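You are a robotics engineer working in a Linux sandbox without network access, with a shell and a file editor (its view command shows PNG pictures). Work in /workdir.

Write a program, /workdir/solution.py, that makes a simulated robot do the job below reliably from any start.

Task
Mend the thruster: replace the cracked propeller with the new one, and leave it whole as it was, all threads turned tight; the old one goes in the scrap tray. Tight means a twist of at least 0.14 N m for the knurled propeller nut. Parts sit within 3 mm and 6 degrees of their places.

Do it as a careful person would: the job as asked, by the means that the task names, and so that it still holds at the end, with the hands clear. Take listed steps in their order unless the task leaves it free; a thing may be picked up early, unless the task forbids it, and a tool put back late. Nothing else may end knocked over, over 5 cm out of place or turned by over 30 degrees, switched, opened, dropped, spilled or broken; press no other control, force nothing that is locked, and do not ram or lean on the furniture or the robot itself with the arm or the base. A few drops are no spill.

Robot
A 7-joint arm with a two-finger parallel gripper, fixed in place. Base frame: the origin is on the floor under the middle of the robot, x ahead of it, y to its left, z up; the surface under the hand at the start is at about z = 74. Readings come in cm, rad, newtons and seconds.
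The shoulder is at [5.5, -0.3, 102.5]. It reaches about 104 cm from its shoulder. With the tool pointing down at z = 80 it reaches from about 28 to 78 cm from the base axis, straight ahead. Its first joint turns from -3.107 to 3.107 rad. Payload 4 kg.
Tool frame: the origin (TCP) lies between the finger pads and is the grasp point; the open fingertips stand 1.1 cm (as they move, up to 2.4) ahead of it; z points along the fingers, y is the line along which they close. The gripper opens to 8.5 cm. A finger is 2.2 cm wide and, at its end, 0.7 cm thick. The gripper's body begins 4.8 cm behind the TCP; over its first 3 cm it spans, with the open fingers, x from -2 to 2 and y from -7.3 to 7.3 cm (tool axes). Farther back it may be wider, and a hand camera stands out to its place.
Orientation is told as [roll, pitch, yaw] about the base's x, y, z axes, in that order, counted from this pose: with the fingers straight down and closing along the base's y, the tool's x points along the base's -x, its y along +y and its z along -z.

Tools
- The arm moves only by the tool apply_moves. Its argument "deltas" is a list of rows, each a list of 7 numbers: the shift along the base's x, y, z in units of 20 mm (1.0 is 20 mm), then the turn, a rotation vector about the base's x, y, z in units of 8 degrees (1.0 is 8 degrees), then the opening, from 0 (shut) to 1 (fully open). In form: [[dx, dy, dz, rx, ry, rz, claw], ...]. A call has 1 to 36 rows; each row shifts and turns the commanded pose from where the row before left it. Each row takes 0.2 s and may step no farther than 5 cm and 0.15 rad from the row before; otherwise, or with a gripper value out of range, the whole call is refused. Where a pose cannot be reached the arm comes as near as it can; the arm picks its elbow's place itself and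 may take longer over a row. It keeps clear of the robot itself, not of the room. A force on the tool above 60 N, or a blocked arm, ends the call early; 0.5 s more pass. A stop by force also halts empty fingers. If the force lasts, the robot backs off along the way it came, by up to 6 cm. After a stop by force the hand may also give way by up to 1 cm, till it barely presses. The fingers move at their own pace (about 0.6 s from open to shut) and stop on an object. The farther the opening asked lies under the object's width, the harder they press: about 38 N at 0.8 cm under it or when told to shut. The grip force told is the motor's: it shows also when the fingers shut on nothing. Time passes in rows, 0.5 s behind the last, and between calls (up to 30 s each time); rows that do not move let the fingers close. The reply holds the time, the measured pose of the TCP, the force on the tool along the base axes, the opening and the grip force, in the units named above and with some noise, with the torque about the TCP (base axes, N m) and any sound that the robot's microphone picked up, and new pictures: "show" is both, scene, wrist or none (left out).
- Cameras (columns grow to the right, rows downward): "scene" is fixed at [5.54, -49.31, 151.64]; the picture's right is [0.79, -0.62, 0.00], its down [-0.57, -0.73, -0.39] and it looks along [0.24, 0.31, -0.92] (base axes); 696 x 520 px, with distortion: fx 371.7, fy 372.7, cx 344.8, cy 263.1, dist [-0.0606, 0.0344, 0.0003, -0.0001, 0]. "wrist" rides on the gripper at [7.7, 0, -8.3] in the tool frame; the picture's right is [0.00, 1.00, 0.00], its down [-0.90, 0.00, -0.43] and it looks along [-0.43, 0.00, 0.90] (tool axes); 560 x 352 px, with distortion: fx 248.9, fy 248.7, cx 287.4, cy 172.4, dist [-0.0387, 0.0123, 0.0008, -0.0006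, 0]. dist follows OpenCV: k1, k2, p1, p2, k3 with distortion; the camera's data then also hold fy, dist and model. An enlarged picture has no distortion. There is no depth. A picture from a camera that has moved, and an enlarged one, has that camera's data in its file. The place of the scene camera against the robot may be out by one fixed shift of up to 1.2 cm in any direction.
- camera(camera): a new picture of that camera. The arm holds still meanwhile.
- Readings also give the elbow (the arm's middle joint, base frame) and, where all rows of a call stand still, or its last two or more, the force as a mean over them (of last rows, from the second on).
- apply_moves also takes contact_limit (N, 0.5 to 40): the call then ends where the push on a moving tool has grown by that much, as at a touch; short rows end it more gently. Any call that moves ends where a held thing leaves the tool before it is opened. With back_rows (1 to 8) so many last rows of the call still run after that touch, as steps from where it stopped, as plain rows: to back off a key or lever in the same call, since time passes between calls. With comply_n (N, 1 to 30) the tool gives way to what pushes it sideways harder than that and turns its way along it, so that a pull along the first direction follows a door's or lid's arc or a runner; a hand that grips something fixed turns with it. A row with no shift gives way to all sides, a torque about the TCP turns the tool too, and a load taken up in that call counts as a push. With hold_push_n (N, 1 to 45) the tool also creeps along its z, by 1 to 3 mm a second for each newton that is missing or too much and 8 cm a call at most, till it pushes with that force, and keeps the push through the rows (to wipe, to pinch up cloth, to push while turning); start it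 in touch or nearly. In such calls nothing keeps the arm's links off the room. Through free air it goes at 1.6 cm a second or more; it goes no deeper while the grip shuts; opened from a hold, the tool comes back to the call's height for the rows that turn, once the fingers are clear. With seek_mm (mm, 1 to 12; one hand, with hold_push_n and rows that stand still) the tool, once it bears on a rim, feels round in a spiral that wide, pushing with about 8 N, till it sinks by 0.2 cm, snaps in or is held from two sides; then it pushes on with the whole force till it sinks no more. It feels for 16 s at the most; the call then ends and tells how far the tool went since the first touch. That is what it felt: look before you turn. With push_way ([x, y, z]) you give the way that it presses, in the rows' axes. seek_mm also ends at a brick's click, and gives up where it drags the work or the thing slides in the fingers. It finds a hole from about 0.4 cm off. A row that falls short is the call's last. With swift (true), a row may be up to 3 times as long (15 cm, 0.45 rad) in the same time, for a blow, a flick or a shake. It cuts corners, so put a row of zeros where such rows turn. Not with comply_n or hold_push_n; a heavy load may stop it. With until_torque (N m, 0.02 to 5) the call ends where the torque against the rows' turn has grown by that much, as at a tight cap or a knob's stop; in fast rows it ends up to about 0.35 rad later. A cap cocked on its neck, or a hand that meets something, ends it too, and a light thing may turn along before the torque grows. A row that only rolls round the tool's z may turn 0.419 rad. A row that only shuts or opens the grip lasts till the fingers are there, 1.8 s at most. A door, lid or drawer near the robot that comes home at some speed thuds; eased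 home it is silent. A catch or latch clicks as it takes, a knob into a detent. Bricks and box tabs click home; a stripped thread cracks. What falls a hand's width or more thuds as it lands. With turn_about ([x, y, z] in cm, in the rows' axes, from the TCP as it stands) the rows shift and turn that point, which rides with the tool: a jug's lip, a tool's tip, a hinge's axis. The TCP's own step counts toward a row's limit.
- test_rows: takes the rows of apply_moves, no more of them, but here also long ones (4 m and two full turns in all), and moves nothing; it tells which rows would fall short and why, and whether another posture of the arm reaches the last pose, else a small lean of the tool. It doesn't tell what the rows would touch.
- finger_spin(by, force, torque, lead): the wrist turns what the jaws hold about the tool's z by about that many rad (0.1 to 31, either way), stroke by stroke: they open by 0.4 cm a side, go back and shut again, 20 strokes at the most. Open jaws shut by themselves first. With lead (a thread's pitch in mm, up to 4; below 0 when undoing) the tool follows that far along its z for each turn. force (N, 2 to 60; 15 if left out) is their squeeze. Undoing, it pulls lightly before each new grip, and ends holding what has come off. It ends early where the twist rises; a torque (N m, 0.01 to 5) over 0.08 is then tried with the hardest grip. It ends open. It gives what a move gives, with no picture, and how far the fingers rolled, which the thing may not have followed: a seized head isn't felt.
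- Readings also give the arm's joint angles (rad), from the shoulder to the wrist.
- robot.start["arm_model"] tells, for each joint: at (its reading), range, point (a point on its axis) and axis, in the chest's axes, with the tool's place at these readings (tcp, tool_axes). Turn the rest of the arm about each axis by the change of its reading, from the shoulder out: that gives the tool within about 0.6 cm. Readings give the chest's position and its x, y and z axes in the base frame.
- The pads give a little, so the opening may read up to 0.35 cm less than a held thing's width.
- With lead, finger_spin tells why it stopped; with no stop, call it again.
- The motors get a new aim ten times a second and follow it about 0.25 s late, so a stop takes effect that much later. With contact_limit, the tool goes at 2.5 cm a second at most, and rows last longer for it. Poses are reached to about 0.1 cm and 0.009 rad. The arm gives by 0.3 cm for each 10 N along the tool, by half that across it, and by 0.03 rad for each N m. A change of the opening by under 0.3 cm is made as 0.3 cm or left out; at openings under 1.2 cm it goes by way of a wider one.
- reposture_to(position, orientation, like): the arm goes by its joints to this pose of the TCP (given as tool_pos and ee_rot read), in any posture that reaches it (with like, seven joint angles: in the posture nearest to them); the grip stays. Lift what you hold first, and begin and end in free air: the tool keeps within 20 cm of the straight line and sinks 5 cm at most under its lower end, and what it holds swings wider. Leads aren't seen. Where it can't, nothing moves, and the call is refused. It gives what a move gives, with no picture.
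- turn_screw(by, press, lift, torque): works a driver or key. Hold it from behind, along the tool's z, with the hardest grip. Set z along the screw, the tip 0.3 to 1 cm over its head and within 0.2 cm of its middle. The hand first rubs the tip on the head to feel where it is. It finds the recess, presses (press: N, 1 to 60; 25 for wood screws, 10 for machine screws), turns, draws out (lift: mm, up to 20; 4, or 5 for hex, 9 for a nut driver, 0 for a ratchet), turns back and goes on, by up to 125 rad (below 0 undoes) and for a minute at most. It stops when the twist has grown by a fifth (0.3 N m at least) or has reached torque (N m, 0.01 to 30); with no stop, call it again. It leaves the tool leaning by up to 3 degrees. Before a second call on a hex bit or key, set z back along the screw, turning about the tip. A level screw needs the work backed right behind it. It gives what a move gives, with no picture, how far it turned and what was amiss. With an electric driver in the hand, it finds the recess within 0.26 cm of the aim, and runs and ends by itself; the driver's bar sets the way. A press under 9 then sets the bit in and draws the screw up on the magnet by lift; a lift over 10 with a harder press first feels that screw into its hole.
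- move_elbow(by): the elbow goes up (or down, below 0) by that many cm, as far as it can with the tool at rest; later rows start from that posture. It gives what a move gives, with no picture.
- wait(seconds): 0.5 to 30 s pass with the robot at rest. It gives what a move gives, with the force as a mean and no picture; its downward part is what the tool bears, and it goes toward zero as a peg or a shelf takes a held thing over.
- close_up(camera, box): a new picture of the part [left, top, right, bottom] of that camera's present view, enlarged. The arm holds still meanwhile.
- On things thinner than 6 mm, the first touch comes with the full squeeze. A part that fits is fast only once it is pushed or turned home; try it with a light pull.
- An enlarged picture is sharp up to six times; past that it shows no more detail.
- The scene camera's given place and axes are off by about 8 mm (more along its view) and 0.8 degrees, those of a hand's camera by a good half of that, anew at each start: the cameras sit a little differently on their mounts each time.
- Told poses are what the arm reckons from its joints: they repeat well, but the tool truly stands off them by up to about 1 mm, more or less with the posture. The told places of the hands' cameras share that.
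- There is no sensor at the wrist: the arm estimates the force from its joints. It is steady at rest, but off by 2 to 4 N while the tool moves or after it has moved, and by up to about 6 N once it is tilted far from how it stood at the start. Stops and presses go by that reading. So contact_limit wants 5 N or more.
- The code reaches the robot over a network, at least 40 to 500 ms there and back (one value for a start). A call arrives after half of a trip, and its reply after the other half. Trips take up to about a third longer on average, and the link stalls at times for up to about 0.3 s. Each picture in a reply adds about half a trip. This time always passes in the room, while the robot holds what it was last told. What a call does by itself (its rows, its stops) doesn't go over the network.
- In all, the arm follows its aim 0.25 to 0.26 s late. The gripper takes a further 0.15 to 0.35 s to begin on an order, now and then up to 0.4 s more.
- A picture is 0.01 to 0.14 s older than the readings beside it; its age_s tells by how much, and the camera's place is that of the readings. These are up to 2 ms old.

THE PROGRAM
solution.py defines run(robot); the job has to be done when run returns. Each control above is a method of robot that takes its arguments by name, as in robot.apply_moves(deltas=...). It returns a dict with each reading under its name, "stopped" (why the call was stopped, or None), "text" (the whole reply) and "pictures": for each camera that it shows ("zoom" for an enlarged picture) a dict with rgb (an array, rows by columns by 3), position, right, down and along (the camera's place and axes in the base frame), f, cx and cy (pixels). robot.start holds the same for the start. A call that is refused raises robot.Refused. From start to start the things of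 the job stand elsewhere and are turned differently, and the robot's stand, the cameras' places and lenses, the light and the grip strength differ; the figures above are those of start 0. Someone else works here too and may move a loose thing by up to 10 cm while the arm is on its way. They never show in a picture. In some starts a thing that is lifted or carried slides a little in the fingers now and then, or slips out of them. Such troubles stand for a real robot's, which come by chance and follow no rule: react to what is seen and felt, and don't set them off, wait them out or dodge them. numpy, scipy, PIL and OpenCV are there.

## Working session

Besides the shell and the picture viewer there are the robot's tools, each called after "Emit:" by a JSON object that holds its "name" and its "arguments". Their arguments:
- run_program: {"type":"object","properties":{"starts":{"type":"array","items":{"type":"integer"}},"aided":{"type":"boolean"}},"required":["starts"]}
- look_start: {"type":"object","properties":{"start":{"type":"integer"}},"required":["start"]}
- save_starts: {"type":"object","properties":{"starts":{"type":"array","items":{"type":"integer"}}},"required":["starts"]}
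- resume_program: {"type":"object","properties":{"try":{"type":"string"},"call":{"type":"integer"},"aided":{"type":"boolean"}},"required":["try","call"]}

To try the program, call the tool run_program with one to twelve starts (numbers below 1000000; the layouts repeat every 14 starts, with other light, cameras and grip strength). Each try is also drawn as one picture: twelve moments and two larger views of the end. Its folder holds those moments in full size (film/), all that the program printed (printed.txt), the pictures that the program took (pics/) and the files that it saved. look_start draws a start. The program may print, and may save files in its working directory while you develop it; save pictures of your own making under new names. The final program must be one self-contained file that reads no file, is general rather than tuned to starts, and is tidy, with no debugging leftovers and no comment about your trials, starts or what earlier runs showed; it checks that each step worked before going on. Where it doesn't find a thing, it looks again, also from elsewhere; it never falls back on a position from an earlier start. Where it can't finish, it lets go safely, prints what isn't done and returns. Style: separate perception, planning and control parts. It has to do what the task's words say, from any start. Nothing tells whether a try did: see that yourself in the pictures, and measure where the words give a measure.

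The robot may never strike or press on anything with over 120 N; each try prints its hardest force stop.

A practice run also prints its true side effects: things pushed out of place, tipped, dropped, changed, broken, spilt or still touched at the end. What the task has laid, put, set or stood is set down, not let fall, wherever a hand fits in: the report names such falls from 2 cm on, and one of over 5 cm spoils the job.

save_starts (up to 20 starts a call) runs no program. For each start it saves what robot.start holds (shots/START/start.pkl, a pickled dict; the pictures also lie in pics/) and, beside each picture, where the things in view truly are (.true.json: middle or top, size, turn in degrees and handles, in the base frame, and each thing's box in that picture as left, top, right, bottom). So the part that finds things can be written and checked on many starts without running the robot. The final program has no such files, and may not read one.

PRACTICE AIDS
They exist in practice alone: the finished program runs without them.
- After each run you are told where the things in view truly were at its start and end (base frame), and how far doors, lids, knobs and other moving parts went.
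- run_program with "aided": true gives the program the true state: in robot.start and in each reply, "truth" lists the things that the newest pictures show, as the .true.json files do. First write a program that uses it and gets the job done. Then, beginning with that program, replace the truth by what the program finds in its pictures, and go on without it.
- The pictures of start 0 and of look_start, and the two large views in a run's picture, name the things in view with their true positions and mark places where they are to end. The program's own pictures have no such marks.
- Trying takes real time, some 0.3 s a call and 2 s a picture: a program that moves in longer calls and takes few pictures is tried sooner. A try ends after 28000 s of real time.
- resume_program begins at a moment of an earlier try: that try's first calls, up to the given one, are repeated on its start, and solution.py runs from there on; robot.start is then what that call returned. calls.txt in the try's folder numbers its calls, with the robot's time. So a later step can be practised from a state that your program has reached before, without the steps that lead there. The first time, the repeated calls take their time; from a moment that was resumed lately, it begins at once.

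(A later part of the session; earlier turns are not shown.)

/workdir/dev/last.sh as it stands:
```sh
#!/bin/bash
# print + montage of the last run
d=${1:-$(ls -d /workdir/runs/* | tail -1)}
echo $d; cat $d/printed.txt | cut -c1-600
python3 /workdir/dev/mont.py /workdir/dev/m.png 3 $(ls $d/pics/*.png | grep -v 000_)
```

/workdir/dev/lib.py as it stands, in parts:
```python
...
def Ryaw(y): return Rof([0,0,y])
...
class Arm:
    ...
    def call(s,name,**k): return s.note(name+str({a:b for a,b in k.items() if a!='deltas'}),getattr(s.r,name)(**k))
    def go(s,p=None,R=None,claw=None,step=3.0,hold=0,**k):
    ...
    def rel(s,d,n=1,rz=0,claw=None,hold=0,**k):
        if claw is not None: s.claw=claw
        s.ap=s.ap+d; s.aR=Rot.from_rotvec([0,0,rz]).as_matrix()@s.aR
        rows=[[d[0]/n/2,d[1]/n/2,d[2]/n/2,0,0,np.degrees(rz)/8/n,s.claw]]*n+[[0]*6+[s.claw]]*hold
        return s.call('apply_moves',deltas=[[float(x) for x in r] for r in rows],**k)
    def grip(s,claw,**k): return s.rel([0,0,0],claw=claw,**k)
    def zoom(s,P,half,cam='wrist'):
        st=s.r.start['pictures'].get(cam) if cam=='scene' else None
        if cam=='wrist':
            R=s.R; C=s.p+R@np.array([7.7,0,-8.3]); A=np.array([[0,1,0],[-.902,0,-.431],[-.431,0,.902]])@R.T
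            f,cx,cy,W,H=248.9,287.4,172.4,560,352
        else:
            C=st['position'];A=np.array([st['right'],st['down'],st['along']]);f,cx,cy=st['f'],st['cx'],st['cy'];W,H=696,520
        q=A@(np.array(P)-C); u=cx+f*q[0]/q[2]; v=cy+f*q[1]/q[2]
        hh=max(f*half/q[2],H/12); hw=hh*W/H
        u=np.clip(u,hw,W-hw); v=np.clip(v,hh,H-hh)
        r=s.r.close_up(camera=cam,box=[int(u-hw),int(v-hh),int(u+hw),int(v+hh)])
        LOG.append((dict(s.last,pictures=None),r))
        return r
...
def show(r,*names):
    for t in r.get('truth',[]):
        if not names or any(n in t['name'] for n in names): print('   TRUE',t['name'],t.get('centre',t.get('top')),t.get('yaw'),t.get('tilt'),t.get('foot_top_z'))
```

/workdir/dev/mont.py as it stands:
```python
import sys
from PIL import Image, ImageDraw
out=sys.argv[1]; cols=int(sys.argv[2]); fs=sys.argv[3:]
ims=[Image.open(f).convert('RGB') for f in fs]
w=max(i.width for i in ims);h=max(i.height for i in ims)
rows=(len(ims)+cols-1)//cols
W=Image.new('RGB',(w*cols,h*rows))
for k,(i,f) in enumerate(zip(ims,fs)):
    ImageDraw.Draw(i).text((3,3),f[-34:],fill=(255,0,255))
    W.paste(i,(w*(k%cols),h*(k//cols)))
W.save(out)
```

View /workdir/dev/m.png

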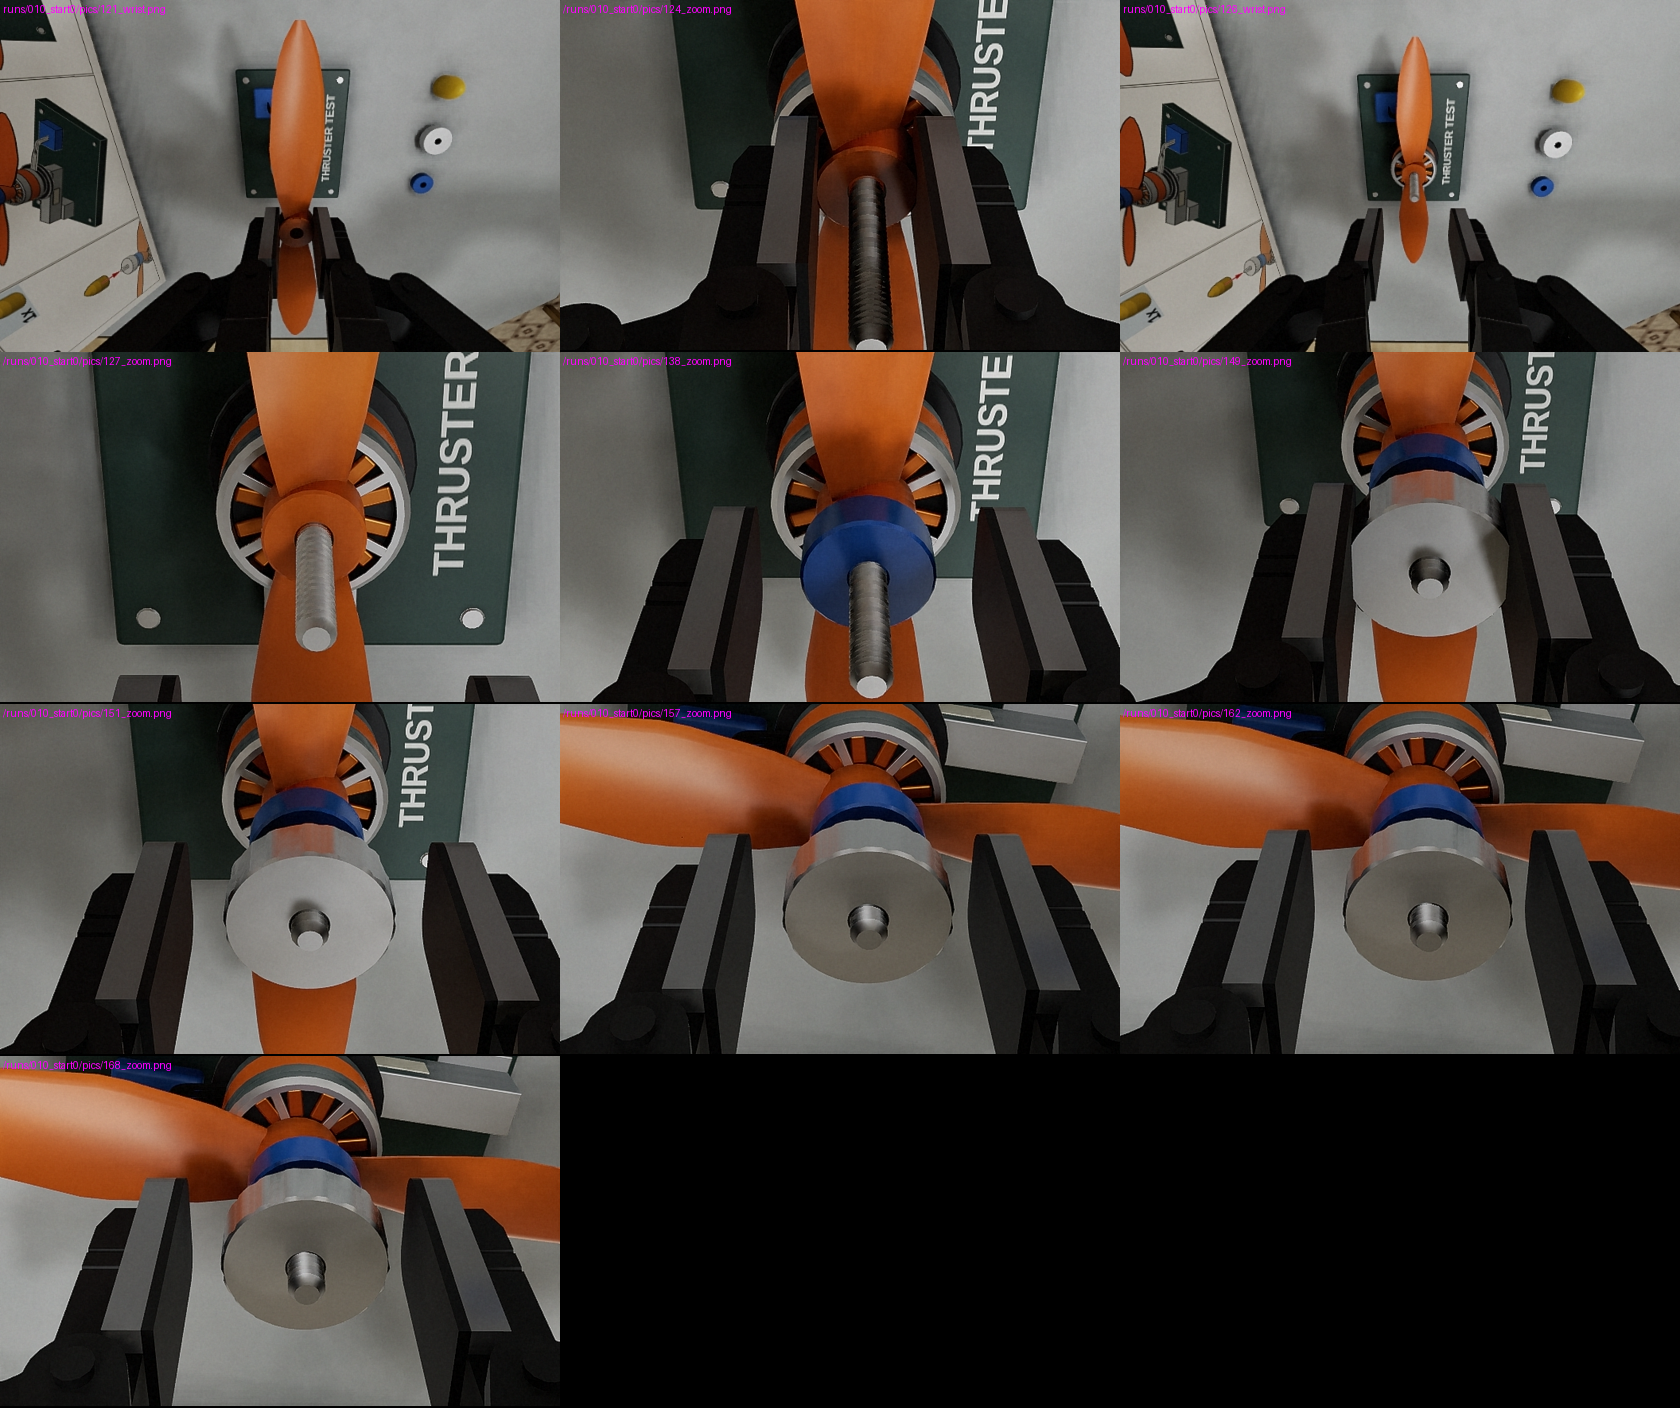

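```bash
cd /workdir; cat > dev/e8.py <<'EOF'
def run(robot):
    a=Arm(robot); a.claw=0.45
    S=np.array([45.1,-52.2,0]); yaw=np.radians(45); R=Ryaw(yaw)
    a.go(S+[0,0,85.7],Ryaw(-1.5))
    for i in range(3):
        a.grip(0.26)
        a.rel([0,0,-0.085],n=13,rz=-5.4,until_torque=0.15)
        a.grip(0.45)
        a.rel([0,0,0],n=13,rz=5.4)
    r=a.zoom(S+[0,0,84],3); show(r,'new','nut')
    a.grip(0.0)
    a.rel([0,0,-0.04],n=8,rz=-3.0,hold=3)
    r=a.zoom(S+[0,0,84],3); show(r,'new','nut')
    for i in range(24):
        r=a.rel([0,0,-0.002],n=1,rz=-0.14,hold=3)
        if i%4==3: 
            r=a.zoom(S+[0,0,84],3); show(r,'new','nut')
EOF
cat dev/lib.py dev/e8.py > solution.py; tail -1 runs/010_start0/calls.txt
```

```text
138 449.7 s apply_moves
```

Emit:
{"name": "resume_program", "arguments": {"try": "010_start0", "call": 138, "aided": true}}

```text
start 0: the program ran to its end; ended at 529 s after 47 calls; force stops 0; side effects: thrust nut is still touched; picture: runs/011_start0/film.png
truly, at the start (base frame, cm): new propeller middle [58.3, -38.7, 74.5], turned -173.0 degrees; knurled propeller nut middle [45.1, -52.2, 83.6], turned -135.0 degrees; yellow spinner cone middle [45.1, -52.2, 85.6], turned -135.0 degrees; cracked propeller middle [45.1, -52.2, 81.5], turned -135.0 degrees; scrap tray top [32.5, -67.6, 74.4], turned -42.0 degrees
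truly, at the end (base frame, cm): new propeller middle [45.1, -52.2, 81.5], turned -135.0 degrees; blue clamp washer middle [45.1, -52.2, 82.5], turned -135.0 degrees; knurled propeller nut middle [45.1, -52.2, 83.7], turned 81.0 degrees; yellow spinner cone middle [31.6, -45.9, 75.3], turned -135.0 degrees; cracked propeller middle [32.5, -67.7, 74.9], turned -42.0 degrees; scrap tray top [32.5, -67.6, 74.4], turned -42.0 degrees; scrap tray middle [32.5, -67.6, 75.2], turned -42.0 degrees; thruster leaflet middle [63.1, -71.9, 87.3], turned -135.0 degrees; blue rubber damper middle [20.7, -75.2, 75.3], turned -135.0 degrees; blue rubber damper middle [16.5, -70.9, 75.3], turned -135.0 degrees; orange camera cradle middle [26.0, -83.3, 74.7], turned -129.0 degrees; blue rubber damper middle [16.5, -79.4, 75.3], turned -135.0 degrees; blue rubber damper middle [12.2, -75.2, 75.3], turned -135.0 degrees
 177.0 0 [83.1, 84.4]
{} t 510.7 p [44.99, -52.32, 85.42] rot [-0.009, -0.002, 0.981] F [3.8, -6.8, 0.1] T [0.14, 0.09, 0.22] w 2.57 g 37.6 j7 -1.756 stop None | mean force: [3.84, -6.68, 0.0]
{} t 512.3 p [44.97, -52.29, 85.41] rot [-0.012, 0.002, 0.839] F [3.9, -7.0, -0.2] T [0.19, 0.09, 0.04] w 2.57 g 38.0 j7 -1.904 stop None | mean force: [4.39, -6.87, -0.1]
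{} t 513.8 p [44.96, -52.28, 85.41] rot [-0.012, 0.0, 0.703] F [3.6, -7.3, -0.1] T [0.19, 0.18, 0.23] w 2.57 g 37.8 j7 -2.042 stop None | mean force: [4.23, -7.1, -0.06]
{} t 515.3 p [44.95, -52.27, 85.39] rot [-0.012, -0.004, 0.555] F [2.1, -5.4, 0.6] T [0.1, -0.01, 0.28] w 2.57 g 38.0 j7 -2.19 stop None | mean force: [1.9, -5.21, 0.6]
   TRUE new propeller [45.1, -52.2, 81.5] -135.0 0 [81.0, 82.1]
   TRUE knurled propeller nut [45.1, -52.2, 83.7] 145.0 0 [83.1, 84.4]
{} t 517.2 p [44.94, -52.25, 85.38] rot [-0.012, -0.003, 0.419] F [2.8, -4.2, 0.0] T [0.14, 0.11, 0.09] w 2.57 g 38.0 j7 -2.328 stop None | mean force: [2.37, -4.59, -0.01]
{} t 518.7 p [44.93, -52.23, 85.38] rot [-0.012, -0.005, 0.284] F [2.6, -3.9, -1.1] T [0.23, 0.06, 0.1] w 2.57 g 37.9 j7 -2.463 stop None | mean force: [2.53, -4.07, -0.96]
{} t 520.2 p [44.92, -52.21, 85.39] rot [-0.012, -0.005, 0.142] F [2.6, -4.0, -1.2] T [0.36, -0.04, 0.17] w 2.57 g 38.1 j7 -2.606 stop None | mean force: [2.67, -4.11, -1.24]
{} t 521.7 p [44.91, -52.19, 85.39] rot [-0.012, -0.005, 0.002] F [3.1, -4.4, -1.1] T [0.29, -0.05, 0.1] w 2.57 g 37.6 j7 -2.749 stop None | mean force: [2.92, -4.37, -1.07]
   TRUE new propeller [45.1, -52.2, 81.5] -135.0 0 [81.0, 82.1]
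   TRUE knurled propeller nut [45.1, -52.2, 83.7] 113.0 0 [83.1, 84.4]
{} t 523.6 p [44.92, -52.16, 85.39] rot [-0.01, -0.007, -0.134] F [-0.2, -3.5, 0.0] T [0.34, 0.09, 0.24] w 2.57 g 37.8 j7 -2.883 stop None | mean force: [-0.09, -3.21, 0.1]
{} t 525.1 p [44.92, -52.12, 85.39] rot [-0.012, -0.007, -0.274] F [-1.0, -4.2, 0.3] T [0.29, 0.03, 0.17] w 2.57 g 37.7 j7 -3.026 stop None | mean force: [-0.84, -4.14, 0.54]
{} t 527.2 p [44.93, -52.1, 85.39] rot [-0.01, -0.003, -0.414] F [-1.1, -3.4, -0.1] T [0.31, -0.04, 0.14] w 2.57 g 37.8 j7 -3.035 stop None | mean force: [-1.1, -3.68, 0.03]
{} t 528.9 p [44.94, -52.09, 85.39] rot [-0.009, -0.005, -0.55] F [-0.2, -0.6, 0.5] T [0.04, -0.15, 0.22] w 2.57 g 37.5 j7 -3.056 stop None | mean force: [-0.27, -1.24, 0.41]
   TRUE new propeller [45.1, -52.2, 81.5] -135.0 0 [81.0, 82.1]
   TRUE knurled propeller nut [45.1, -52.2, 83.7] 81.0 0 [83.0, 84.3]
```

```bash
cd /workdir; dev/last.sh | sed 's/stop None//; s/stop stopped in row\(...\).*/STOP\1/; s/mean force: [^]]*\]//' | cut -c1-200
```

```text
/workdir/runs/011_start0
{} t 450.6 p [45.11, -52.23, 85.66] rot [-0.002, 0.002, -1.501] F [-0.3, -1.0, 0.1] T [0.16, -0.07, 0.19] w 3.84 g 0.1 j7 2.213  | 
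{} t 452.0 p [45.09, -52.22, 85.65] rot [-0.004, 0.002, -1.501] F [-0.5, -1.0, 0.0] T [0.22, -0.06, 0.24] w 2.69 g 14.8 j7 2.213  | 
{'until_torque': 0.15} t 454.5 p [45.13, -52.18, 85.62] rot [-0.002, 0.003, -2.665] F [0.1, -0.7, 1.4] T [0.05, 0.06, 0.16] w 2.6 g 12.0 j7 1.363 STOP 4:
{} t 455.7 p [45.13, -52.18, 85.63] rot [-0.002, 0.003, -2.665] F [0.6, -0.5, 1.1] T [0.06, 0.06, 0.17] w 3.84 g 0.1 j7 1.363  | 
{} t 459.5 p [45.08, -52.19, 85.62] rot [-0.004, 0.002, -0.495] F [0.4, -0.1, 0.2] T [0.13, 0.19, 0.31] w 3.84 g 0.1 j7 3.056  | out of reach, approached as far as the arm can: row 6 (row 6: joint 7 a
{} t 461.2 p [45.08, -52.19, 85.64] rot [-0.003, 0.002, -0.498] F [0.7, 0.0, 0.3] T [0.16, 0.21, 0.29] w 2.72 g 18.5 j7 3.056  | 
{'until_torque': 0.15} t 467.5 p [45.08, -52.2, 85.54] rot [-0.005, 0.002, 0.391] F [-0.3, -0.3, 2.3] T [0.15, -0.06, 0.27] w 2.72 g 17.6 j7 -1.433  | 
{} t 469.0 p [45.09, -52.19, 85.46] rot [-0.005, 0.002, 0.391] F [-0.1, -0.4, -0.2] T [0.01, -0.12, 0.23] w 3.81 g 0.2 j7 -1.433  | 
{} t 474.5 p [45.05, -52.25, 85.42] rot [-0.003, 0.003, -0.492] F [0.9, -0.4, 0.3] T [0.15, 0.07, 0.27] w 3.81 g 0.1 j7 3.065  | 
{} t 475.8 p [45.12, -52.19, 85.47] rot [-0.002, 0.003, -0.494] F [1.8, 0.8, 0.5] T [0.28, 0.08, 0.1] w 2.75 g 18.8 j7 3.065  | 
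{'until_torque': 0.15} t 477.7 p [45.11, -52.2, 85.46] rot [-0.002, 0.005, -1.363] F [1.1, -0.1, -0.2] T [-0.02, -0.14, 0.29] w 2.75 g 18.1 j7 2.283 STOP 3:
{} t 479.0 p [45.11, -52.2, 85.46] rot [0.0, 0.005, -1.363] F [0.7, -0.4, -0.4] T [-0.01, -0.11, 0.32] w 3.88 g 0.0 j7 2.283  | 
{} t 483.5 p [44.99, -52.07, 85.45] rot [-0.007, -0.005, -0.476] F [0.4, -0.8, -0.7] T [0.17, 0.08, 0.2] w 3.88 g 0.1 j7 3.06  | out of reach, approached as far as the arm can: row 3 (row 3: joint 7 a
   TRUE new propeller [45.1, -52.2, 81.5] -135.0 0 [81.0, 82.1]
   TRUE knurled propeller nut [45.1, -52.2, 83.8] 95.0 0 [83.2, 84.5]
{} t 485.2 p [44.96, -52.12, 85.47] rot [-0.009, -0.005, -0.476] F [-0.1, -2.0, -0.5] T [0.09, 0.13, 0.16] w 2.72 g 37.7 j7 3.06  | 
{} t 489.6 p [45.28, -52.28, 85.42] rot [0.0, 0.001, 2.801] F [9.3, -6.9, 0.6] T [-0.16, 0.05, 0.2] w 2.6 g 37.7 j7 0.079  | 
   TRUE new propeller [45.1, -52.2, 81.5] -135.0 0 [81.0, 82.1]
   TRUE knurled propeller nut [45.1, -52.2, 83.7] -87.0 0 [83.1, 84.4]
{} t 491.5 p [45.26, -52.3, 85.42] rot [0.0, 0.007, 2.663] F [8.0, -9.0, 0.6] T [0.02, -0.15, 0.17] w 2.57 g 38.1 j7 -0.066  | 
{} t 493.0 p [45.24, -52.32, 85.42] rot [-0.003, 0.007, 2.522] F [9.3, -8.2, 1.3] T [-0.15, 0.13, 0.27] w 2.57 g 37.7 j7 -0.209  | 
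{} t 494.5 p [45.23, -52.31, 85.43] rot [-0.002, 0.007, 2.379] F [8.9, -8.2, 0.9] T [-0.21, -0.02, 0.27] w 2.57 g 37.3 j7 -0.358  | 
{} t 496.0 p [45.21, -52.32, 85.42] rot [-0.005, 0.009, 2.239] F [7.8, -9.3, 0.4] T [0.02, 0.11, 0.11] w 2.57 g 37.5 j7 -0.497  | 
   TRUE new propeller [45.1, -52.2, 81.5] -135.0 0 [81.0, 82.1]
   TRUE knurled propeller nut [45.1, -52.2, 83.7] -119.0 0 [83.1, 84.4]
{} t 497.9 p [45.18, -52.33, 85.42] rot [-0.007, 0.007, 2.096] F [7.8, -9.6, -1.1] T [-0.06, 0.11, 0.08] w 2.57 g 37.9 j7 -0.637  | 
{} t 499.4 p [45.16, -52.35, 85.42] rot [-0.011, 0.005, 1.964] F [6.9, -9.6, 0.0] T [-0.12, -0.03, 0.09] w 2.57 g 38.2 j7 -0.771  | 
{} t 500.9 p [45.13, -52.36, 85.42] rot [-0.011, 0.005, 1.82] F [5.5, -7.2, 0.8] T [-0.11, -0.18, 0.06] w 2.57 g 37.7 j7 -0.916  | 
{} t 502.4 p [45.11, -52.36, 85.42] rot [-0.011, 0.004, 1.679] F [6.0, -7.3, 0.6] T [0.06, -0.21, 0.1] w 2.57 g 37.6 j7 -1.056  | 
   TRUE new propeller [45.1, -52.2, 81.5] -135.0 0 [81.0, 82.1]
   TRUE knurled propeller nut [45.1, -52.2, 83.7] -151.0 0 [83.1, 84.4]
{} t 504.3 p [45.08, -52.36, 85.41] rot [-0.01, 0.003, 1.538] F [6.0, -8.5, 0.0] T [0.22, 0.09, 0.32] w 2.57 g 37.9 j7 -1.201  | 
{} t 505.8 p [45.05, -52.35, 85.41] rot [-0.011, 0.003, 1.398] F [6.5, -9.5, -0.4] T [0.26, 0.13, 0.01] w 2.57 g 38.0 j7 -1.34  | 
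{} t 507.4 p [45.03, -52.35, 85.41] rot [-0.01, 0.003, 1.256] F [6.2, -9.4, -0.1] T [0.11, 0.01, 0.2] w 2.57 g 37.9 j7 -1.482  | 
{} t 508.9 p [45.01, -52.33, 85.42] rot [-0.011, -0.002, 1.12] F [4.6, -7.3, -0.3] T [0.05, 0.15, 0.14] w 2.57 g 37.6 j7 -1.616  | 
   TRUE new propeller [45.1, -52.2, 81.5] -135.0 0 [81.0, 82.1]
   TRUE knurled propeller nut [45.1, -52.2, 83.7] 177.0 0 [83.1, 84.4]
{} t 510.7 p [44.99, -52.32, 85.42] rot [-0.009, -0.002, 0.981] F [3.8, -6.8, 0.1] T [0.14, 0.09, 0.22] w 2.57 g 37.6 j7 -1.756  | 
{} t 512.3 p [44.97, -52.29, 85.41] rot [-0.012, 0.002, 0.839] F [3.9, -7.0, -0.2] T [0.19, 0.09, 0.04] w 2.57 g 38.0 j7 -1.904  | 
{} t 513.8 p [44.96, -52.28, 85.41] rot [-0.012, 0.0, 0.703] F [3.6, -7.3, -0.1] T [0.19, 0.18, 0.23] w 2.57 g 37.8 j7 -2.042  | 
{} t 515.3 p [44.95, -52.27, 85.39] rot [-0.012, -0.004, 0.555] F [2.1, -5.4, 0.6] T [0.1, -0.01, 0.28] w 2.57 g 38.0 j7 -2.19  | 
   TRUE new propeller [45.1, -52.2, 81.5] -135.0 0 [81.0, 82.1]
   TRUE knurled propeller nut [45.1, -52.2, 83.7] 145.0 0 [83.1, 84.4]
{} t 517.2 p [44.94, -52.25, 85.38] rot [-0.012, -0.003, 0.419] F [2.8, -4.2, 0.0] T [0.14, 0.11, 0.09] w 2.57 g 38.0 j7 -2.328  | 
{} t 518.7 p [44.93, -52.23, 85.38] rot [-0.012, -0.005, 0.284] F [2.6, -3.9, -1.1] T [0.23, 0.06, 0.1] w 2.57 g 37.9 j7 -2.463  | 
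{} t 520.2 p [44.92, -52.21, 85.39] rot [-0.012, -0.005, 0.142] F [2.6, -4.0, -1.2] T [0.36, -0.04, 0.17] w 2.57 g 38.1 j7 -2.606  | 
{} t 521.7 p [44.91, -52.19, 85.39] rot [-0.012, -0.005, 0.002] F [3.1, -4.4, -1.1] T [0.29, -0.05, 0.1] w 2.57 g 37.6 j7 -2.749  | 
   TRUE new propeller [45.1, -52.2, 81.5] -135.0 0 [81.0, 82.1]
   TRUE knurled propeller nut [45.1, -52.2, 83.7] 113.0 0 [83.1, 84.4]
{} t 523.6 p [44.92, -52.16, 85.39] rot [-0.01, -0.007, -0.134] F [-0.2, -3.5, 0.0] T [0.34, 0.09, 0.24] w 2.57 g 37.8 j7 -2.883  | 
{} t 525.1 p [44.92, -52.12, 85.39] rot [-0.012, -0.007, -0.274] F [-1.0, -4.2, 0.3] T [0.29, 0.03, 0.17] w 2.57 g 37.7 j7 -3.026  | 
{} t 527.2 p [44.93, -52.1, 85.39] rot [-0.01, -0.003, -0.414] F [-1.1, -3.4, -0.1] T [0.31, -0.04, 0.14] w 2.57 g 37.8 j7 -3.035  | 
{} t 528.9 p [44.94, -52.09, 85.39] rot [-0.009, -0.005, -0.55] F [-0.2, -0.6, 0.5] T [0.04, -0.15, 0.22] w 2.57 g 37.5 j7 -3.056  | 
   TRUE new propeller [45.1, -52.2, 81.5] -135.0 0 [81.0, 82.1]
   TRUE knurled propeller nut [45.1, -52.2, 83.7] 81.0 0 [83.0, 84.3]
```

```bash
cd /workdir; cat > dev/e9.py <<'EOF'
def run(robot):
    a=Arm(robot); a.claw=0.45
    S=np.array([45.1,-52.2,0]); yaw=np.radians(45); R=Ryaw(yaw)
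    a.grip(0.45)
    a.go(S+[0,0,85.4],Ryaw(1.5))
    r=a.call('finger_spin',by=12,force=15,torque=0.05,lead=1)
    r=a.zoom(S+[0,0,84],3); show(r,'new','nut')
    for tq in (0.05,0.15,0.2,0.25,0.3,0.4,0.6,0.9):
        r=a.call('finger_spin',by=3,force=15,torque=tq,lead=1)
        r=a.zoom(S+[0,0,84],3); show(r,'new','nut')
EOF
cat dev/lib.py dev/e9.py > solution.py; tail -1 runs/011_start0/calls.txt
```

```text
185 529.1 s close_up
```

Emit:
{"name": "resume_program", "arguments": {"try": "011_start0", "call": 185, "aided": true}}

```text
start 0: the program ran to its end; ended at 700 s after 20 calls; force stops 0; side effects: none; picture: runs/012_start0/film.png
truly, at the start (base frame, cm): new propeller middle [58.3, -38.7, 74.5], turned -173.0 degrees; knurled propeller nut middle [45.1, -52.2, 83.6], turned -135.0 degrees; yellow spinner cone middle [45.1, -52.2, 85.6], turned -135.0 degrees; cracked propeller middle [45.1, -52.2, 81.5], turned -135.0 degrees; scrap tray top [32.5, -67.6, 74.4], turned -42.0 degrees
truly, at the end (base frame, cm): new propeller middle [45.1, -52.2, 81.5], turned -135.0 degrees; blue clamp washer middle [45.1, -52.2, 82.5], turned -135.0 degrees; knurled propeller nut middle [45.1, -52.2, 83.6], turned 22.0 degrees; yellow spinner cone middle [31.6, -45.9, 75.3], turned -135.0 degrees; cracked propeller middle [32.5, -67.7, 74.9], turned -42.0 degrees; scrap tray top [32.5, -67.6, 74.4], turned -42.0 degrees; scrap tray middle [32.5, -67.6, 75.2], turned -42.0 degrees; thruster leaflet middle [63.1, -71.9, 87.3], turned -135.0 degrees; blue rubber damper middle [20.7, -75.2, 75.3], turned -135.0 degrees; blue rubber damper middle [16.5, -70.9, 75.3], turned -135.0 degrees; orange camera cradle middle [26.0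, -83.3, 74.7], turned -129.0 degrees; blue rubber damper middle [16.5, -79.4, 75.3], turned -135.0 degrees; blue rubber damper middle [12.2, -75.2, 75.3], turned -135.0 degrees
135.0 0 [81.0, 82.1]
   TRUE knurled propeller nut [45.1, -52.2, 83.6] 28.0 0 [82.9, 84.2]
finger_spin{'by': 3, 'force': 15, 'torque': 0.25, 'lead': 1} t 627.6 p [45.07, -52.14, 85.24] rot [-0.002, -0.009, 1.555] F [-0.1, -0.8, 1.3] T [0.11, -0.02, 0.04] w 3.88 g 0.0 j7 -0.785 stop the twist at the wrist rose to the torque asked for | mean force: [-0.24, -0.68, 1.14] fingers rolled: 0.035 strokes: 2 stopped: the twist at the wrist rose to the torque asked for
   TRUE new propeller [45.1, -52.2, 81.5] -135.0 0 [81.0, 82.1]
   TRUE knurled propeller nut [45.1, -52.2, 83.6] 23.0 0 [82.9, 84.2]
finger_spin{'by': 3, 'force': 15, 'torque': 0.3, 'lead': 1} t 639.5 p [45.09, -52.16, 85.28] rot [-0.002, -0.009, 1.538] F [0.6, 0.0, 0.0] T [0.1, 0.12, 0.24] w 3.88 g 0.1 j7 -0.798 stop the twist at the wrist rose to the torque asked for | mean force: [0.64, -0.25, -0.11] fingers rolled: 0.017 strokes: 2 stopped: the twist at the wrist rose to the torque asked for
   TRUE new propeller [45.1, -52.2, 81.5] -135.0 0 [81.0, 82.1]
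   TRUE knurled propeller nut [45.1, -52.2, 83.6] 23.0 0 [82.9, 84.2]
finger_spin{'by': 3, 'force': 15, 'torque': 0.4, 'lead': 1} t 651.5 p [45.09, -52.16, 85.29] rot [0.0, -0.011, 1.531] F [0.3, -0.5, 0.1] T [0.17, 0.07, 0.21] w 3.88 g 0.2 j7 -0.796 stop the twist at the wrist rose to the torque asked for | mean force: [0.36, -0.62, -0.03] fingers rolled: 0.017 strokes: 2 stopped: the twist at the wrist rose to the torque asked for
   TRUE new propeller [45.1, -52.2, 81.5] -135.0 0 [81.0, 82.1]
   TRUE knurled propeller nut [45.1, -52.2, 83.6] 22.0 0 [82.9, 84.2]
finger_spin{'by': 3, 'force': 15, 'torque': 0.6, 'lead': 1} t 680.5 p [45.09, -52.16, 85.19] rot [-0.004, -0.012, 1.513] F [0.6, -0.2, -0.3] T [0.06, 0.02, 0.13] w 3.88 g 0.1 j7 -0.745 stop the twist at the wrist rose to the torque asked for | mean force: [0.92, -0.17, -0.25] fingers rolled: 2.635 strokes: 4 stopped: the twist at the wrist rose to the torque asked for
   TRUE new propeller [45.1, -52.2, 81.5] -135.0 0 [81.0, 82.1]
   TRUE knurled propeller nut [45.1, -52.2, 83.6] 22.0 0 [82.9, 84.2]
finger_spin{'by': 3, 'force': 15, 'torque': 0.9, 'lead': 1} t 699.1 p [45.13, -52.14, 85.11] rot [0.003, -0.012, 0.604] F [0.4, -0.3, 0.3] T [0.33, 0.19, 0.1] w 3.88 g 0.0 j7 -1.515 stop None | mean force: [0.88, -0.59, -0.09] fingers rolled: 3.002 strokes: 3
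   TRUE new propeller [45.1, -52.2, 81.5] -135.0 0 [81.0, 82.1]
   TRUE knurled propeller nut [45.1, -52.2, 83.6] 22.0 0 [82.9, 84.2]
```

```bash
cd /workdir; dev/last.sh | sed 's/stop None//; s/mean force: [^]]*\]//' | cut -c1-400
```

```text
/workdir/runs/012_start0
{} t 530.5 p [44.97, -52.1, 85.38] rot [-0.009, -0.005, -0.55] F [0.3, 0.0, 0.3] T [0.05, -0.15, 0.24] w 3.88 g 0.1 j7 -3.056  | 
{} t 534.2 p [45.12, -52.25, 85.46] rot [0.002, -0.003, 1.498] F [0.0, -0.9, 0.3] T [0.33, -0.01, -0.05] w 3.88 g 0.1 j7 -1.098  | 
finger_spin{'by': 12, 'force': 15, 'torque': 0.05, 'lead': 1} t 579.5 p [45.08, -52.19, 85.2] rot [0.003, -0.005, 1.838] F [0.7, -0.7, -0.5] T [0.27, 0.06, 0.01] w 4.17 g 0.0 j7 -0.55 stop the twist at the wrist rose to the torque asked for |  fingers rolled: 6.912 strokes: 5 stopped: the twist at the wrist rose to the torque asked for
   TRUE new propeller [45.1, -52.2, 81.5] -135.0 0 [81.0, 82.1]
   TRUE knurled propeller nut [45.1, -52.2, 83.6] 37.0 0 [82.9, 84.2]
finger_spin{'by': 3, 'force': 15, 'torque': 0.05, 'lead': 1} t 591.6 p [45.07, -52.19, 85.2] rot [0.0, -0.007, 1.843] F [1.2, -0.2, 0.0] T [0.04, 0.27, 0.11] w 3.88 g 0.0 j7 -0.539 stop the twist at the wrist rose to the torque asked for |  fingers rolled: 0.0 strokes: 2 stopped: the twist at the wrist rose to the torque asked for
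   TRUE new propeller [45.1, -52.2, 81.5] -135.0 0 [81.0, 82.1]
   TRUE knurled propeller nut [45.1, -52.2, 83.6] 37.0 0 [82.9, 84.2]
finger_spin{'by': 3, 'force': 15, 'torque': 0.15, 'lead': 1} t 603.5 p [45.07, -52.17, 85.22] rot [0.0, -0.007, 1.799] F [1.0, -1.1, 0.3] T [0.25, 0.26, 0.08] w 3.88 g 0.1 j7 -0.576 stop the twist at the wrist rose to the torque asked for |  fingers rolled: 0.035 strokes: 2 stopped: the twist at the wrist rose to the torque asked for
   TRUE new propeller [45.1, -52.2, 81.5] -135.0 0 [81.0, 82.1]
   TRUE knurled propeller nut [45.1, -52.2, 83.6] 35.0 0 [82.9, 84.2]
finger_spin{'by': 3, 'force': 15, 'torque': 0.2, 'lead': 1} t 615.6 p [45.07, -52.16, 85.23] rot [-0.002, -0.007, 1.672] F [0.2, -1.0, 0.6] T [0.27, -0.16, 0.06] w 3.88 g 0.1 j7 -0.684 stop the twist at the wrist rose to the torque asked for |  fingers rolled: 0.035 strokes: 2 stopped: the twist at the wrist rose to the torque asked for
   TRUE new propeller [45.1, -52.2, 81.5] -135.0 0 [81.0, 82.1]
   TRUE knurled propeller nut [45.1, -52.2, 83.6] 28.0 0 [82.9, 84.2]
finger_spin{'by': 3, 'force': 15, 'torque': 0.25, 'lead': 1} t 627.6 p [45.07, -52.14, 85.24] rot [-0.002, -0.009, 1.555] F [-0.1, -0.8, 1.3] T [0.11, -0.02, 0.04] w 3.88 g 0.0 j7 -0.785 stop the twist at the wrist rose to the torque asked for |  fingers rolled: 0.035 strokes: 2 stopped: the twist at the wrist rose to the torque asked for
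   TRUE new propeller [45.1, -52.2, 81.5] -135.0 0 [81.0, 82.1]
   TRUE knurled propeller nut [45.1, -52.2, 83.6] 23.0 0 [82.9, 84.2]
finger_spin{'by': 3, 'force': 15, 'torque': 0.3, 'lead': 1} t 639.5 p [45.09, -52.16, 85.28] rot [-0.002, -0.009, 1.538] F [0.6, 0.0, 0.0] T [0.1, 0.12, 0.24] w 3.88 g 0.1 j7 -0.798 stop the twist at the wrist rose to the torque asked for |  fingers rolled: 0.017 strokes: 2 stopped: the twist at the wrist rose to the torque asked for
   TRUE new propeller [45.1, -52.2, 81.5] -135.0 0 [81.0, 82.1]
   TRUE knurled propeller nut [45.1, -52.2, 83.6] 23.0 0 [82.9, 84.2]
finger_spin{'by': 3, 'force': 15, 'torque': 0.4, 'lead': 1} t 651.5 p [45.09, -52.16, 85.29] rot [0.0, -0.011, 1.531] F [0.3, -0.5, 0.1] T [0.17, 0.07, 0.21] w 3.88 g 0.2 j7 -0.796 stop the twist at the wrist rose to the torque asked for |  fingers rolled: 0.017 strokes: 2 stopped: the twist at the wrist rose to the torque asked for
   TRUE new propeller [45.1, -52.2, 81.5] -135.0 0 [81.0, 82.1]
   TRUE knurled propeller nut [45.1, -52.2, 83.6] 22.0 0 [82.9, 84.2]
finger_spin{'by': 3, 'force': 15, 'torque': 0.6, 'lead': 1} t 680.5 p [45.09, -52.16, 85.19] rot [-0.004, -0.012, 1.513] F [0.6, -0.2, -0.3] T [0.06, 0.02, 0.13] w 3.88 g 0.1 j7 -0.745 stop the twist at the wrist rose to the torque asked for |  fingers rolled: 2.635 strokes: 4 stopped: the twist at the wrist rose to the torque asked for
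   TRUE new propeller [45.1, -52.2, 81.5] -135.0 0 [81.0, 82.1]
   TRUE knurled propeller nut [45.1, -52.2, 83.6] 22.0 0 [82.9, 84.2]
finger_spin{'by': 3, 'force': 15, 'torque': 0.9, 'lead': 1} t 699.1 p [45.13, -52.14, 85.11] rot [0.003, -0.012, 0.604] F [0.4, -0.3, 0.3] T [0.33, 0.19, 0.1] w 3.88 g 0.0 j7 -1.515  |  fingers rolled: 3.002 strokes: 3
   TRUE new propeller [45.1, -52.2, 81.5] -135.0 0 [81.0, 82.1]
   TRUE knurled propeller nut [45.1, -52.2, 83.6] 22.0 0 [82.9, 84.2]
```

```bash
cd /workdir; cat > dev/e10.py <<'EOF'
def run(robot):
    a=Arm(robot); a.claw=0.45
    S=np.array([45.1,-52.2,0]); yaw=np.radians(45); R=Ryaw(yaw)
    n=np.array([-.7071,.7071,0]); t=np.array([.7071,.7071,0])
    a.rel([0,0,5],n=3)
    a.go(S+[0,0,90],R)
    P=np.array([31.6,-45.87,0])
    # table touch
    Q=P+6*t
    a.go(Q+[0,0,90],R,claw=0.2)
    a.go(Q+[0,0,77.5],R)
    a.go(Q+[0,0,75.5],R,step=0.1,contact_limit=5)
    a.rel([0,0,0],hold=2)
    a.go(Q+[0,0,77],R)
    a.go(Q+[0,0,75.5],R,step=0.05,contact_limit=5)
    a.zoom(Q+[0,0,80],9,'scene')
    a.go(Q+[0,0,82],R,claw=0.42)
    a.zoom(Q+[0,0,85],9,'scene')
    a.go(P+[0,0,82],R)
    a.zoom(P+[0,0,75],3)
    a.go(P+[0,0,76.6],R,step=1,hold=1)
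    a.grip(0)
    a.go(P+[0,0,90],R)
    a.go(S+[0,0,90],R)
    a.go(S+[0,0,88.4],R)
    r=a.go(S+[0,0,86.0],R,step=0.1,contact_limit=6); 
    r=a.zoom(S+[0,0,85],3); show(r,'cone')
    for i in range(12):
        r=a.rel([0,0,-0.1],hold=2)
        if r['ft_force'][2]>25: break
    r=a.zoom(S+[0,0,85],3); show(r,'cone')
    a.grip(0.42)
    a.go(S+[0,0,92],R)
    r=a.zoom(S+[0,0,85],3); show(r,'cone')
EOF
cat dev/lib.py dev/e10.py > solution.py; tail -1 runs/012_start0/calls.txt
```

```text
205 699.4 s close_up
```

Emit:
{"name": "resume_program", "arguments": {"try": "012_start0", "call": 205, "aided": true}}

```text
start 0: the program crashed; ended at 716 s after 8 calls; force stops 0; side effects: none; picture: runs/013_start0/film.png
truly, at the start (base frame, cm): new propeller middle [58.3, -38.7, 74.5], turned -173.0 degrees; knurled propeller nut middle [45.1, -52.2, 83.6], turned -135.0 degrees; yellow spinner cone middle [45.1, -52.2, 85.6], turned -135.0 degrees; cracked propeller middle [45.1, -52.2, 81.5], turned -135.0 degrees; scrap tray top [32.5, -67.6, 74.4], turned -42.0 degrees
truly, at the end (base frame, cm): new propeller middle [45.1, -52.2, 81.5], turned -135.0 degrees; blue clamp washer middle [45.1, -52.2, 82.5], turned -135.0 degrees; knurled propeller nut middle [45.1, -52.2, 83.6], turned 22.0 degrees; yellow spinner cone middle [31.6, -45.9, 75.3], turned -135.0 degrees; cracked propeller middle [32.5, -67.7, 74.9], turned -42.0 degrees; scrap tray top [32.5, -67.6, 74.4], turned -42.0 degrees; scrap tray middle [32.5, -67.6, 75.2], turned -42.0 degrees; blue rubber damper middle [16.5, -70.9, 75.3], turned -135.0 degrees; blue rubber damper middle [20.7, -75.2, 75.3], turned -135.0 degrees; thruster leaflet middle [63.1,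 -71.9, 87.3], turned -135.0 degrees; blue rubber damper middle [12.2, -75.2, 75.3], turned -135.0 degrees; blue rubber damper middle [16.5, -79.4, 75.3], turned -135.0 degrees; orange camera cradle middle [26.0, -83.3, 74.7], turned -129.0 degrees
{} t 700.9 p [45.09, -52.13, 90.11] rot [0.003, -0.01, 0.604] F [1.1, -1.2, -0.5] T [0.17, 0.11, -0.03] w 3.88 g 0.1 j7 -1.524 stop None | 
{} t 702.0 p [45.09, -52.22, 90.03] rot [0.0, 0.005, 0.786] F [1.1, -1.1, 0.3] T [0.38, 0.14, 0.12] w 3.88 g 0.1 j7 -1.361 stop None | 
{} t 703.7 p [35.78, -41.58, 89.98] rot [-0.003, 0.005, 0.784] F [0.6, -1.3, -0.9] T [0.58, -0.07, 0.2] w 1.68 g 0.2 j7 -1.307 stop None | 
{} t 705.4 p [35.82, -41.69, 77.47] rot [0.002, 0.005, 0.784] F [0.1, -1.5, 0.6] T [0.47, 0.0, 0.17] w 1.68 g 0.1 j7 -1.285 stop None | 
{'contact_limit': 5} t 709.3 p [35.8, -41.71, 76.41] rot [0.0, 0.005, 0.784] F [0.2, -1.3, 0.9] T [0.47, -0.03, 0.34] w 1.68 g 0.0 j7 -1.279 stop stopped in row 16: the force on the tool changed by as much as was asked; the commanded pose now lies on the row's line, as far along as the tool got | stopped in row 16: the force on the tool changed by as much as was asked; the commanded pose now lies on the row's line, as far along as the tool got
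{} t 710.6 p [35.81, -41.71, 76.41] rot [0.0, 0.005, 0.784] F [0.3, -1.4, 0.5] T [0.49, -0.03, 0.33] w 1.68 g 0.0 j7 -1.279 stop None | mean force: [0.21, -1.29, 0.59]
{} t 711.5 p [35.8, -41.68, 76.99] rot [0.0, 0.005, 0.784] F [0.4, -0.7, -0.4] T [0.15, 0.07, -0.04] w 1.68 g 0.0 j7 -1.279 stop None | 
{'contact_limit': 5} t 715.6 p [35.76, -41.69, 76.43] rot [0.0, 0.005, 0.784] F [1.0, -1.4, 1.1] T [0.43, 0.3, 0.16] w 1.68 g 0.0 j7 -1.278 stop stopped in row 17: the force on the tool changed by as much as was asked; the commanded pose now lies on the row's line, as far along as the tool got | stopped in row 17: the force on the tool changed by as much as was asked; the commanded pose now lies on the row's line, as far along as the tool got
Traceback (most recent call last):
  File "solution.py", line 73, in run
    a.zoom(Q+[0,0,80],9,'scene')
    ~~~~~~^^^^^^^^^^^^^^^^^^^^^^
  File "solution.py", line 45, in zoom
    C=st['position'];A=np.array([st['right'],st['down'],st['along']]);f,cx,cy=st['f'],st['cx'],st['cy'];W,H=696,520
      ~~^^^^^^^^^^^^
TypeError: 'NoneType' object is not subscriptable
```

```bash
cd /workdir; dev/last.sh | sed 's/stop None//; s/stop stopped in row\(...\).*/STOP\1/; s/T \[[^]]*\]//' | cut -c1-200
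```

```text
/workdir/runs/013_start0
{} t 700.9 p [45.09, -52.13, 90.11] rot [0.003, -0.01, 0.604] F [1.1, -1.2, -0.5]  w 3.88 g 0.1 j7 -1.524  | 
{} t 702.0 p [45.09, -52.22, 90.03] rot [0.0, 0.005, 0.786] F [1.1, -1.1, 0.3]  w 3.88 g 0.1 j7 -1.361  | 
{} t 703.7 p [35.78, -41.58, 89.98] rot [-0.003, 0.005, 0.784] F [0.6, -1.3, -0.9]  w 1.68 g 0.2 j7 -1.307  | 
{} t 705.4 p [35.82, -41.69, 77.47] rot [0.002, 0.005, 0.784] F [0.1, -1.5, 0.6]  w 1.68 g 0.1 j7 -1.285  | 
{'contact_limit': 5} t 709.3 p [35.8, -41.71, 76.41] rot [0.0, 0.005, 0.784] F [0.2, -1.3, 0.9]  w 1.68 g 0.0 j7 -1.279 STOP 16
{} t 710.6 p [35.81, -41.71, 76.41] rot [0.0, 0.005, 0.784] F [0.3, -1.4, 0.5]  w 1.68 g 0.0 j7 -1.279  | mean force: [0.21, -1.29, 0.59]
{} t 711.5 p [35.8, -41.68, 76.99] rot [0.0, 0.005, 0.784] F [0.4, -0.7, -0.4]  w 1.68 g 0.0 j7 -1.279  | 
{'contact_limit': 5} t 715.6 p [35.76, -41.69, 76.43] rot [0.0, 0.005, 0.784] F [1.0, -1.4, 1.1]  w 1.68 g 0.0 j7 -1.278 STOP 17
Traceback (most recent call last):
  File "solution.py", line 73, in run
    a.zoom(Q+[0,0,80],9,'scene')
    ~~~~~~^^^^^^^^^^^^^^^^^^^^^^
  File "solution.py", line 45, in zoom
    C=st['position'];A=np.array([st['right'],st['down'],st['along']]);f,cx,cy=st['f'],st['cx'],st['cy'];W,H=696,520
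      ~~^^^^^^^^^^^^
TypeError: 'NoneType' object is not subscriptable
```

View /workdir/dev/m.png

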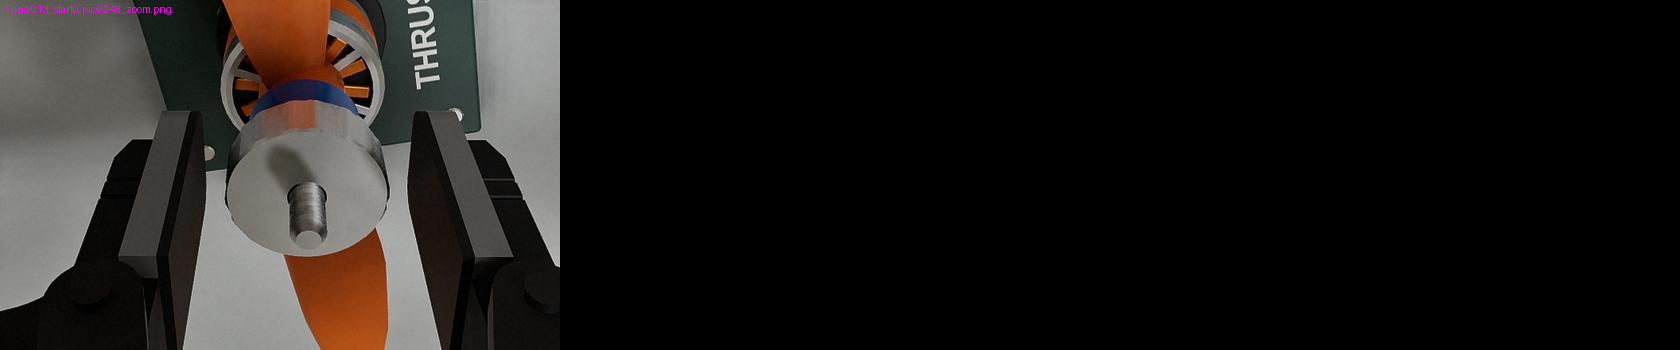

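```bash
cd /workdir; python3 - <<'EOF'
s=open('dev/lib.py').read()
s=s.replace("st=s.r.start['pictures'].get(cam) if cam=='scene' else None","st=s.r.camera(camera='scene')['pictures']['scene'] if cam=='scene' else None")
open('dev/lib.py','w').write(s)
s=open('dev/e10.py').read()
i=s.index("    a.rel([0,0,5],n=3)"); j=s.index("    a.zoom(Q+[0,0,80],9,'scene')")
s=s[:i]+"    P=np.array([31.6,-45.87,0]); Q=P+6*t; a.claw=0.2\n"+s[j:]
open('dev/e10.py','w').write(s)
EOF
cat dev/lib.py dev/e10.py > solution.py; tail -1 runs/013_start0/calls.txt
```

```text
213 715.6 s apply_moves
```

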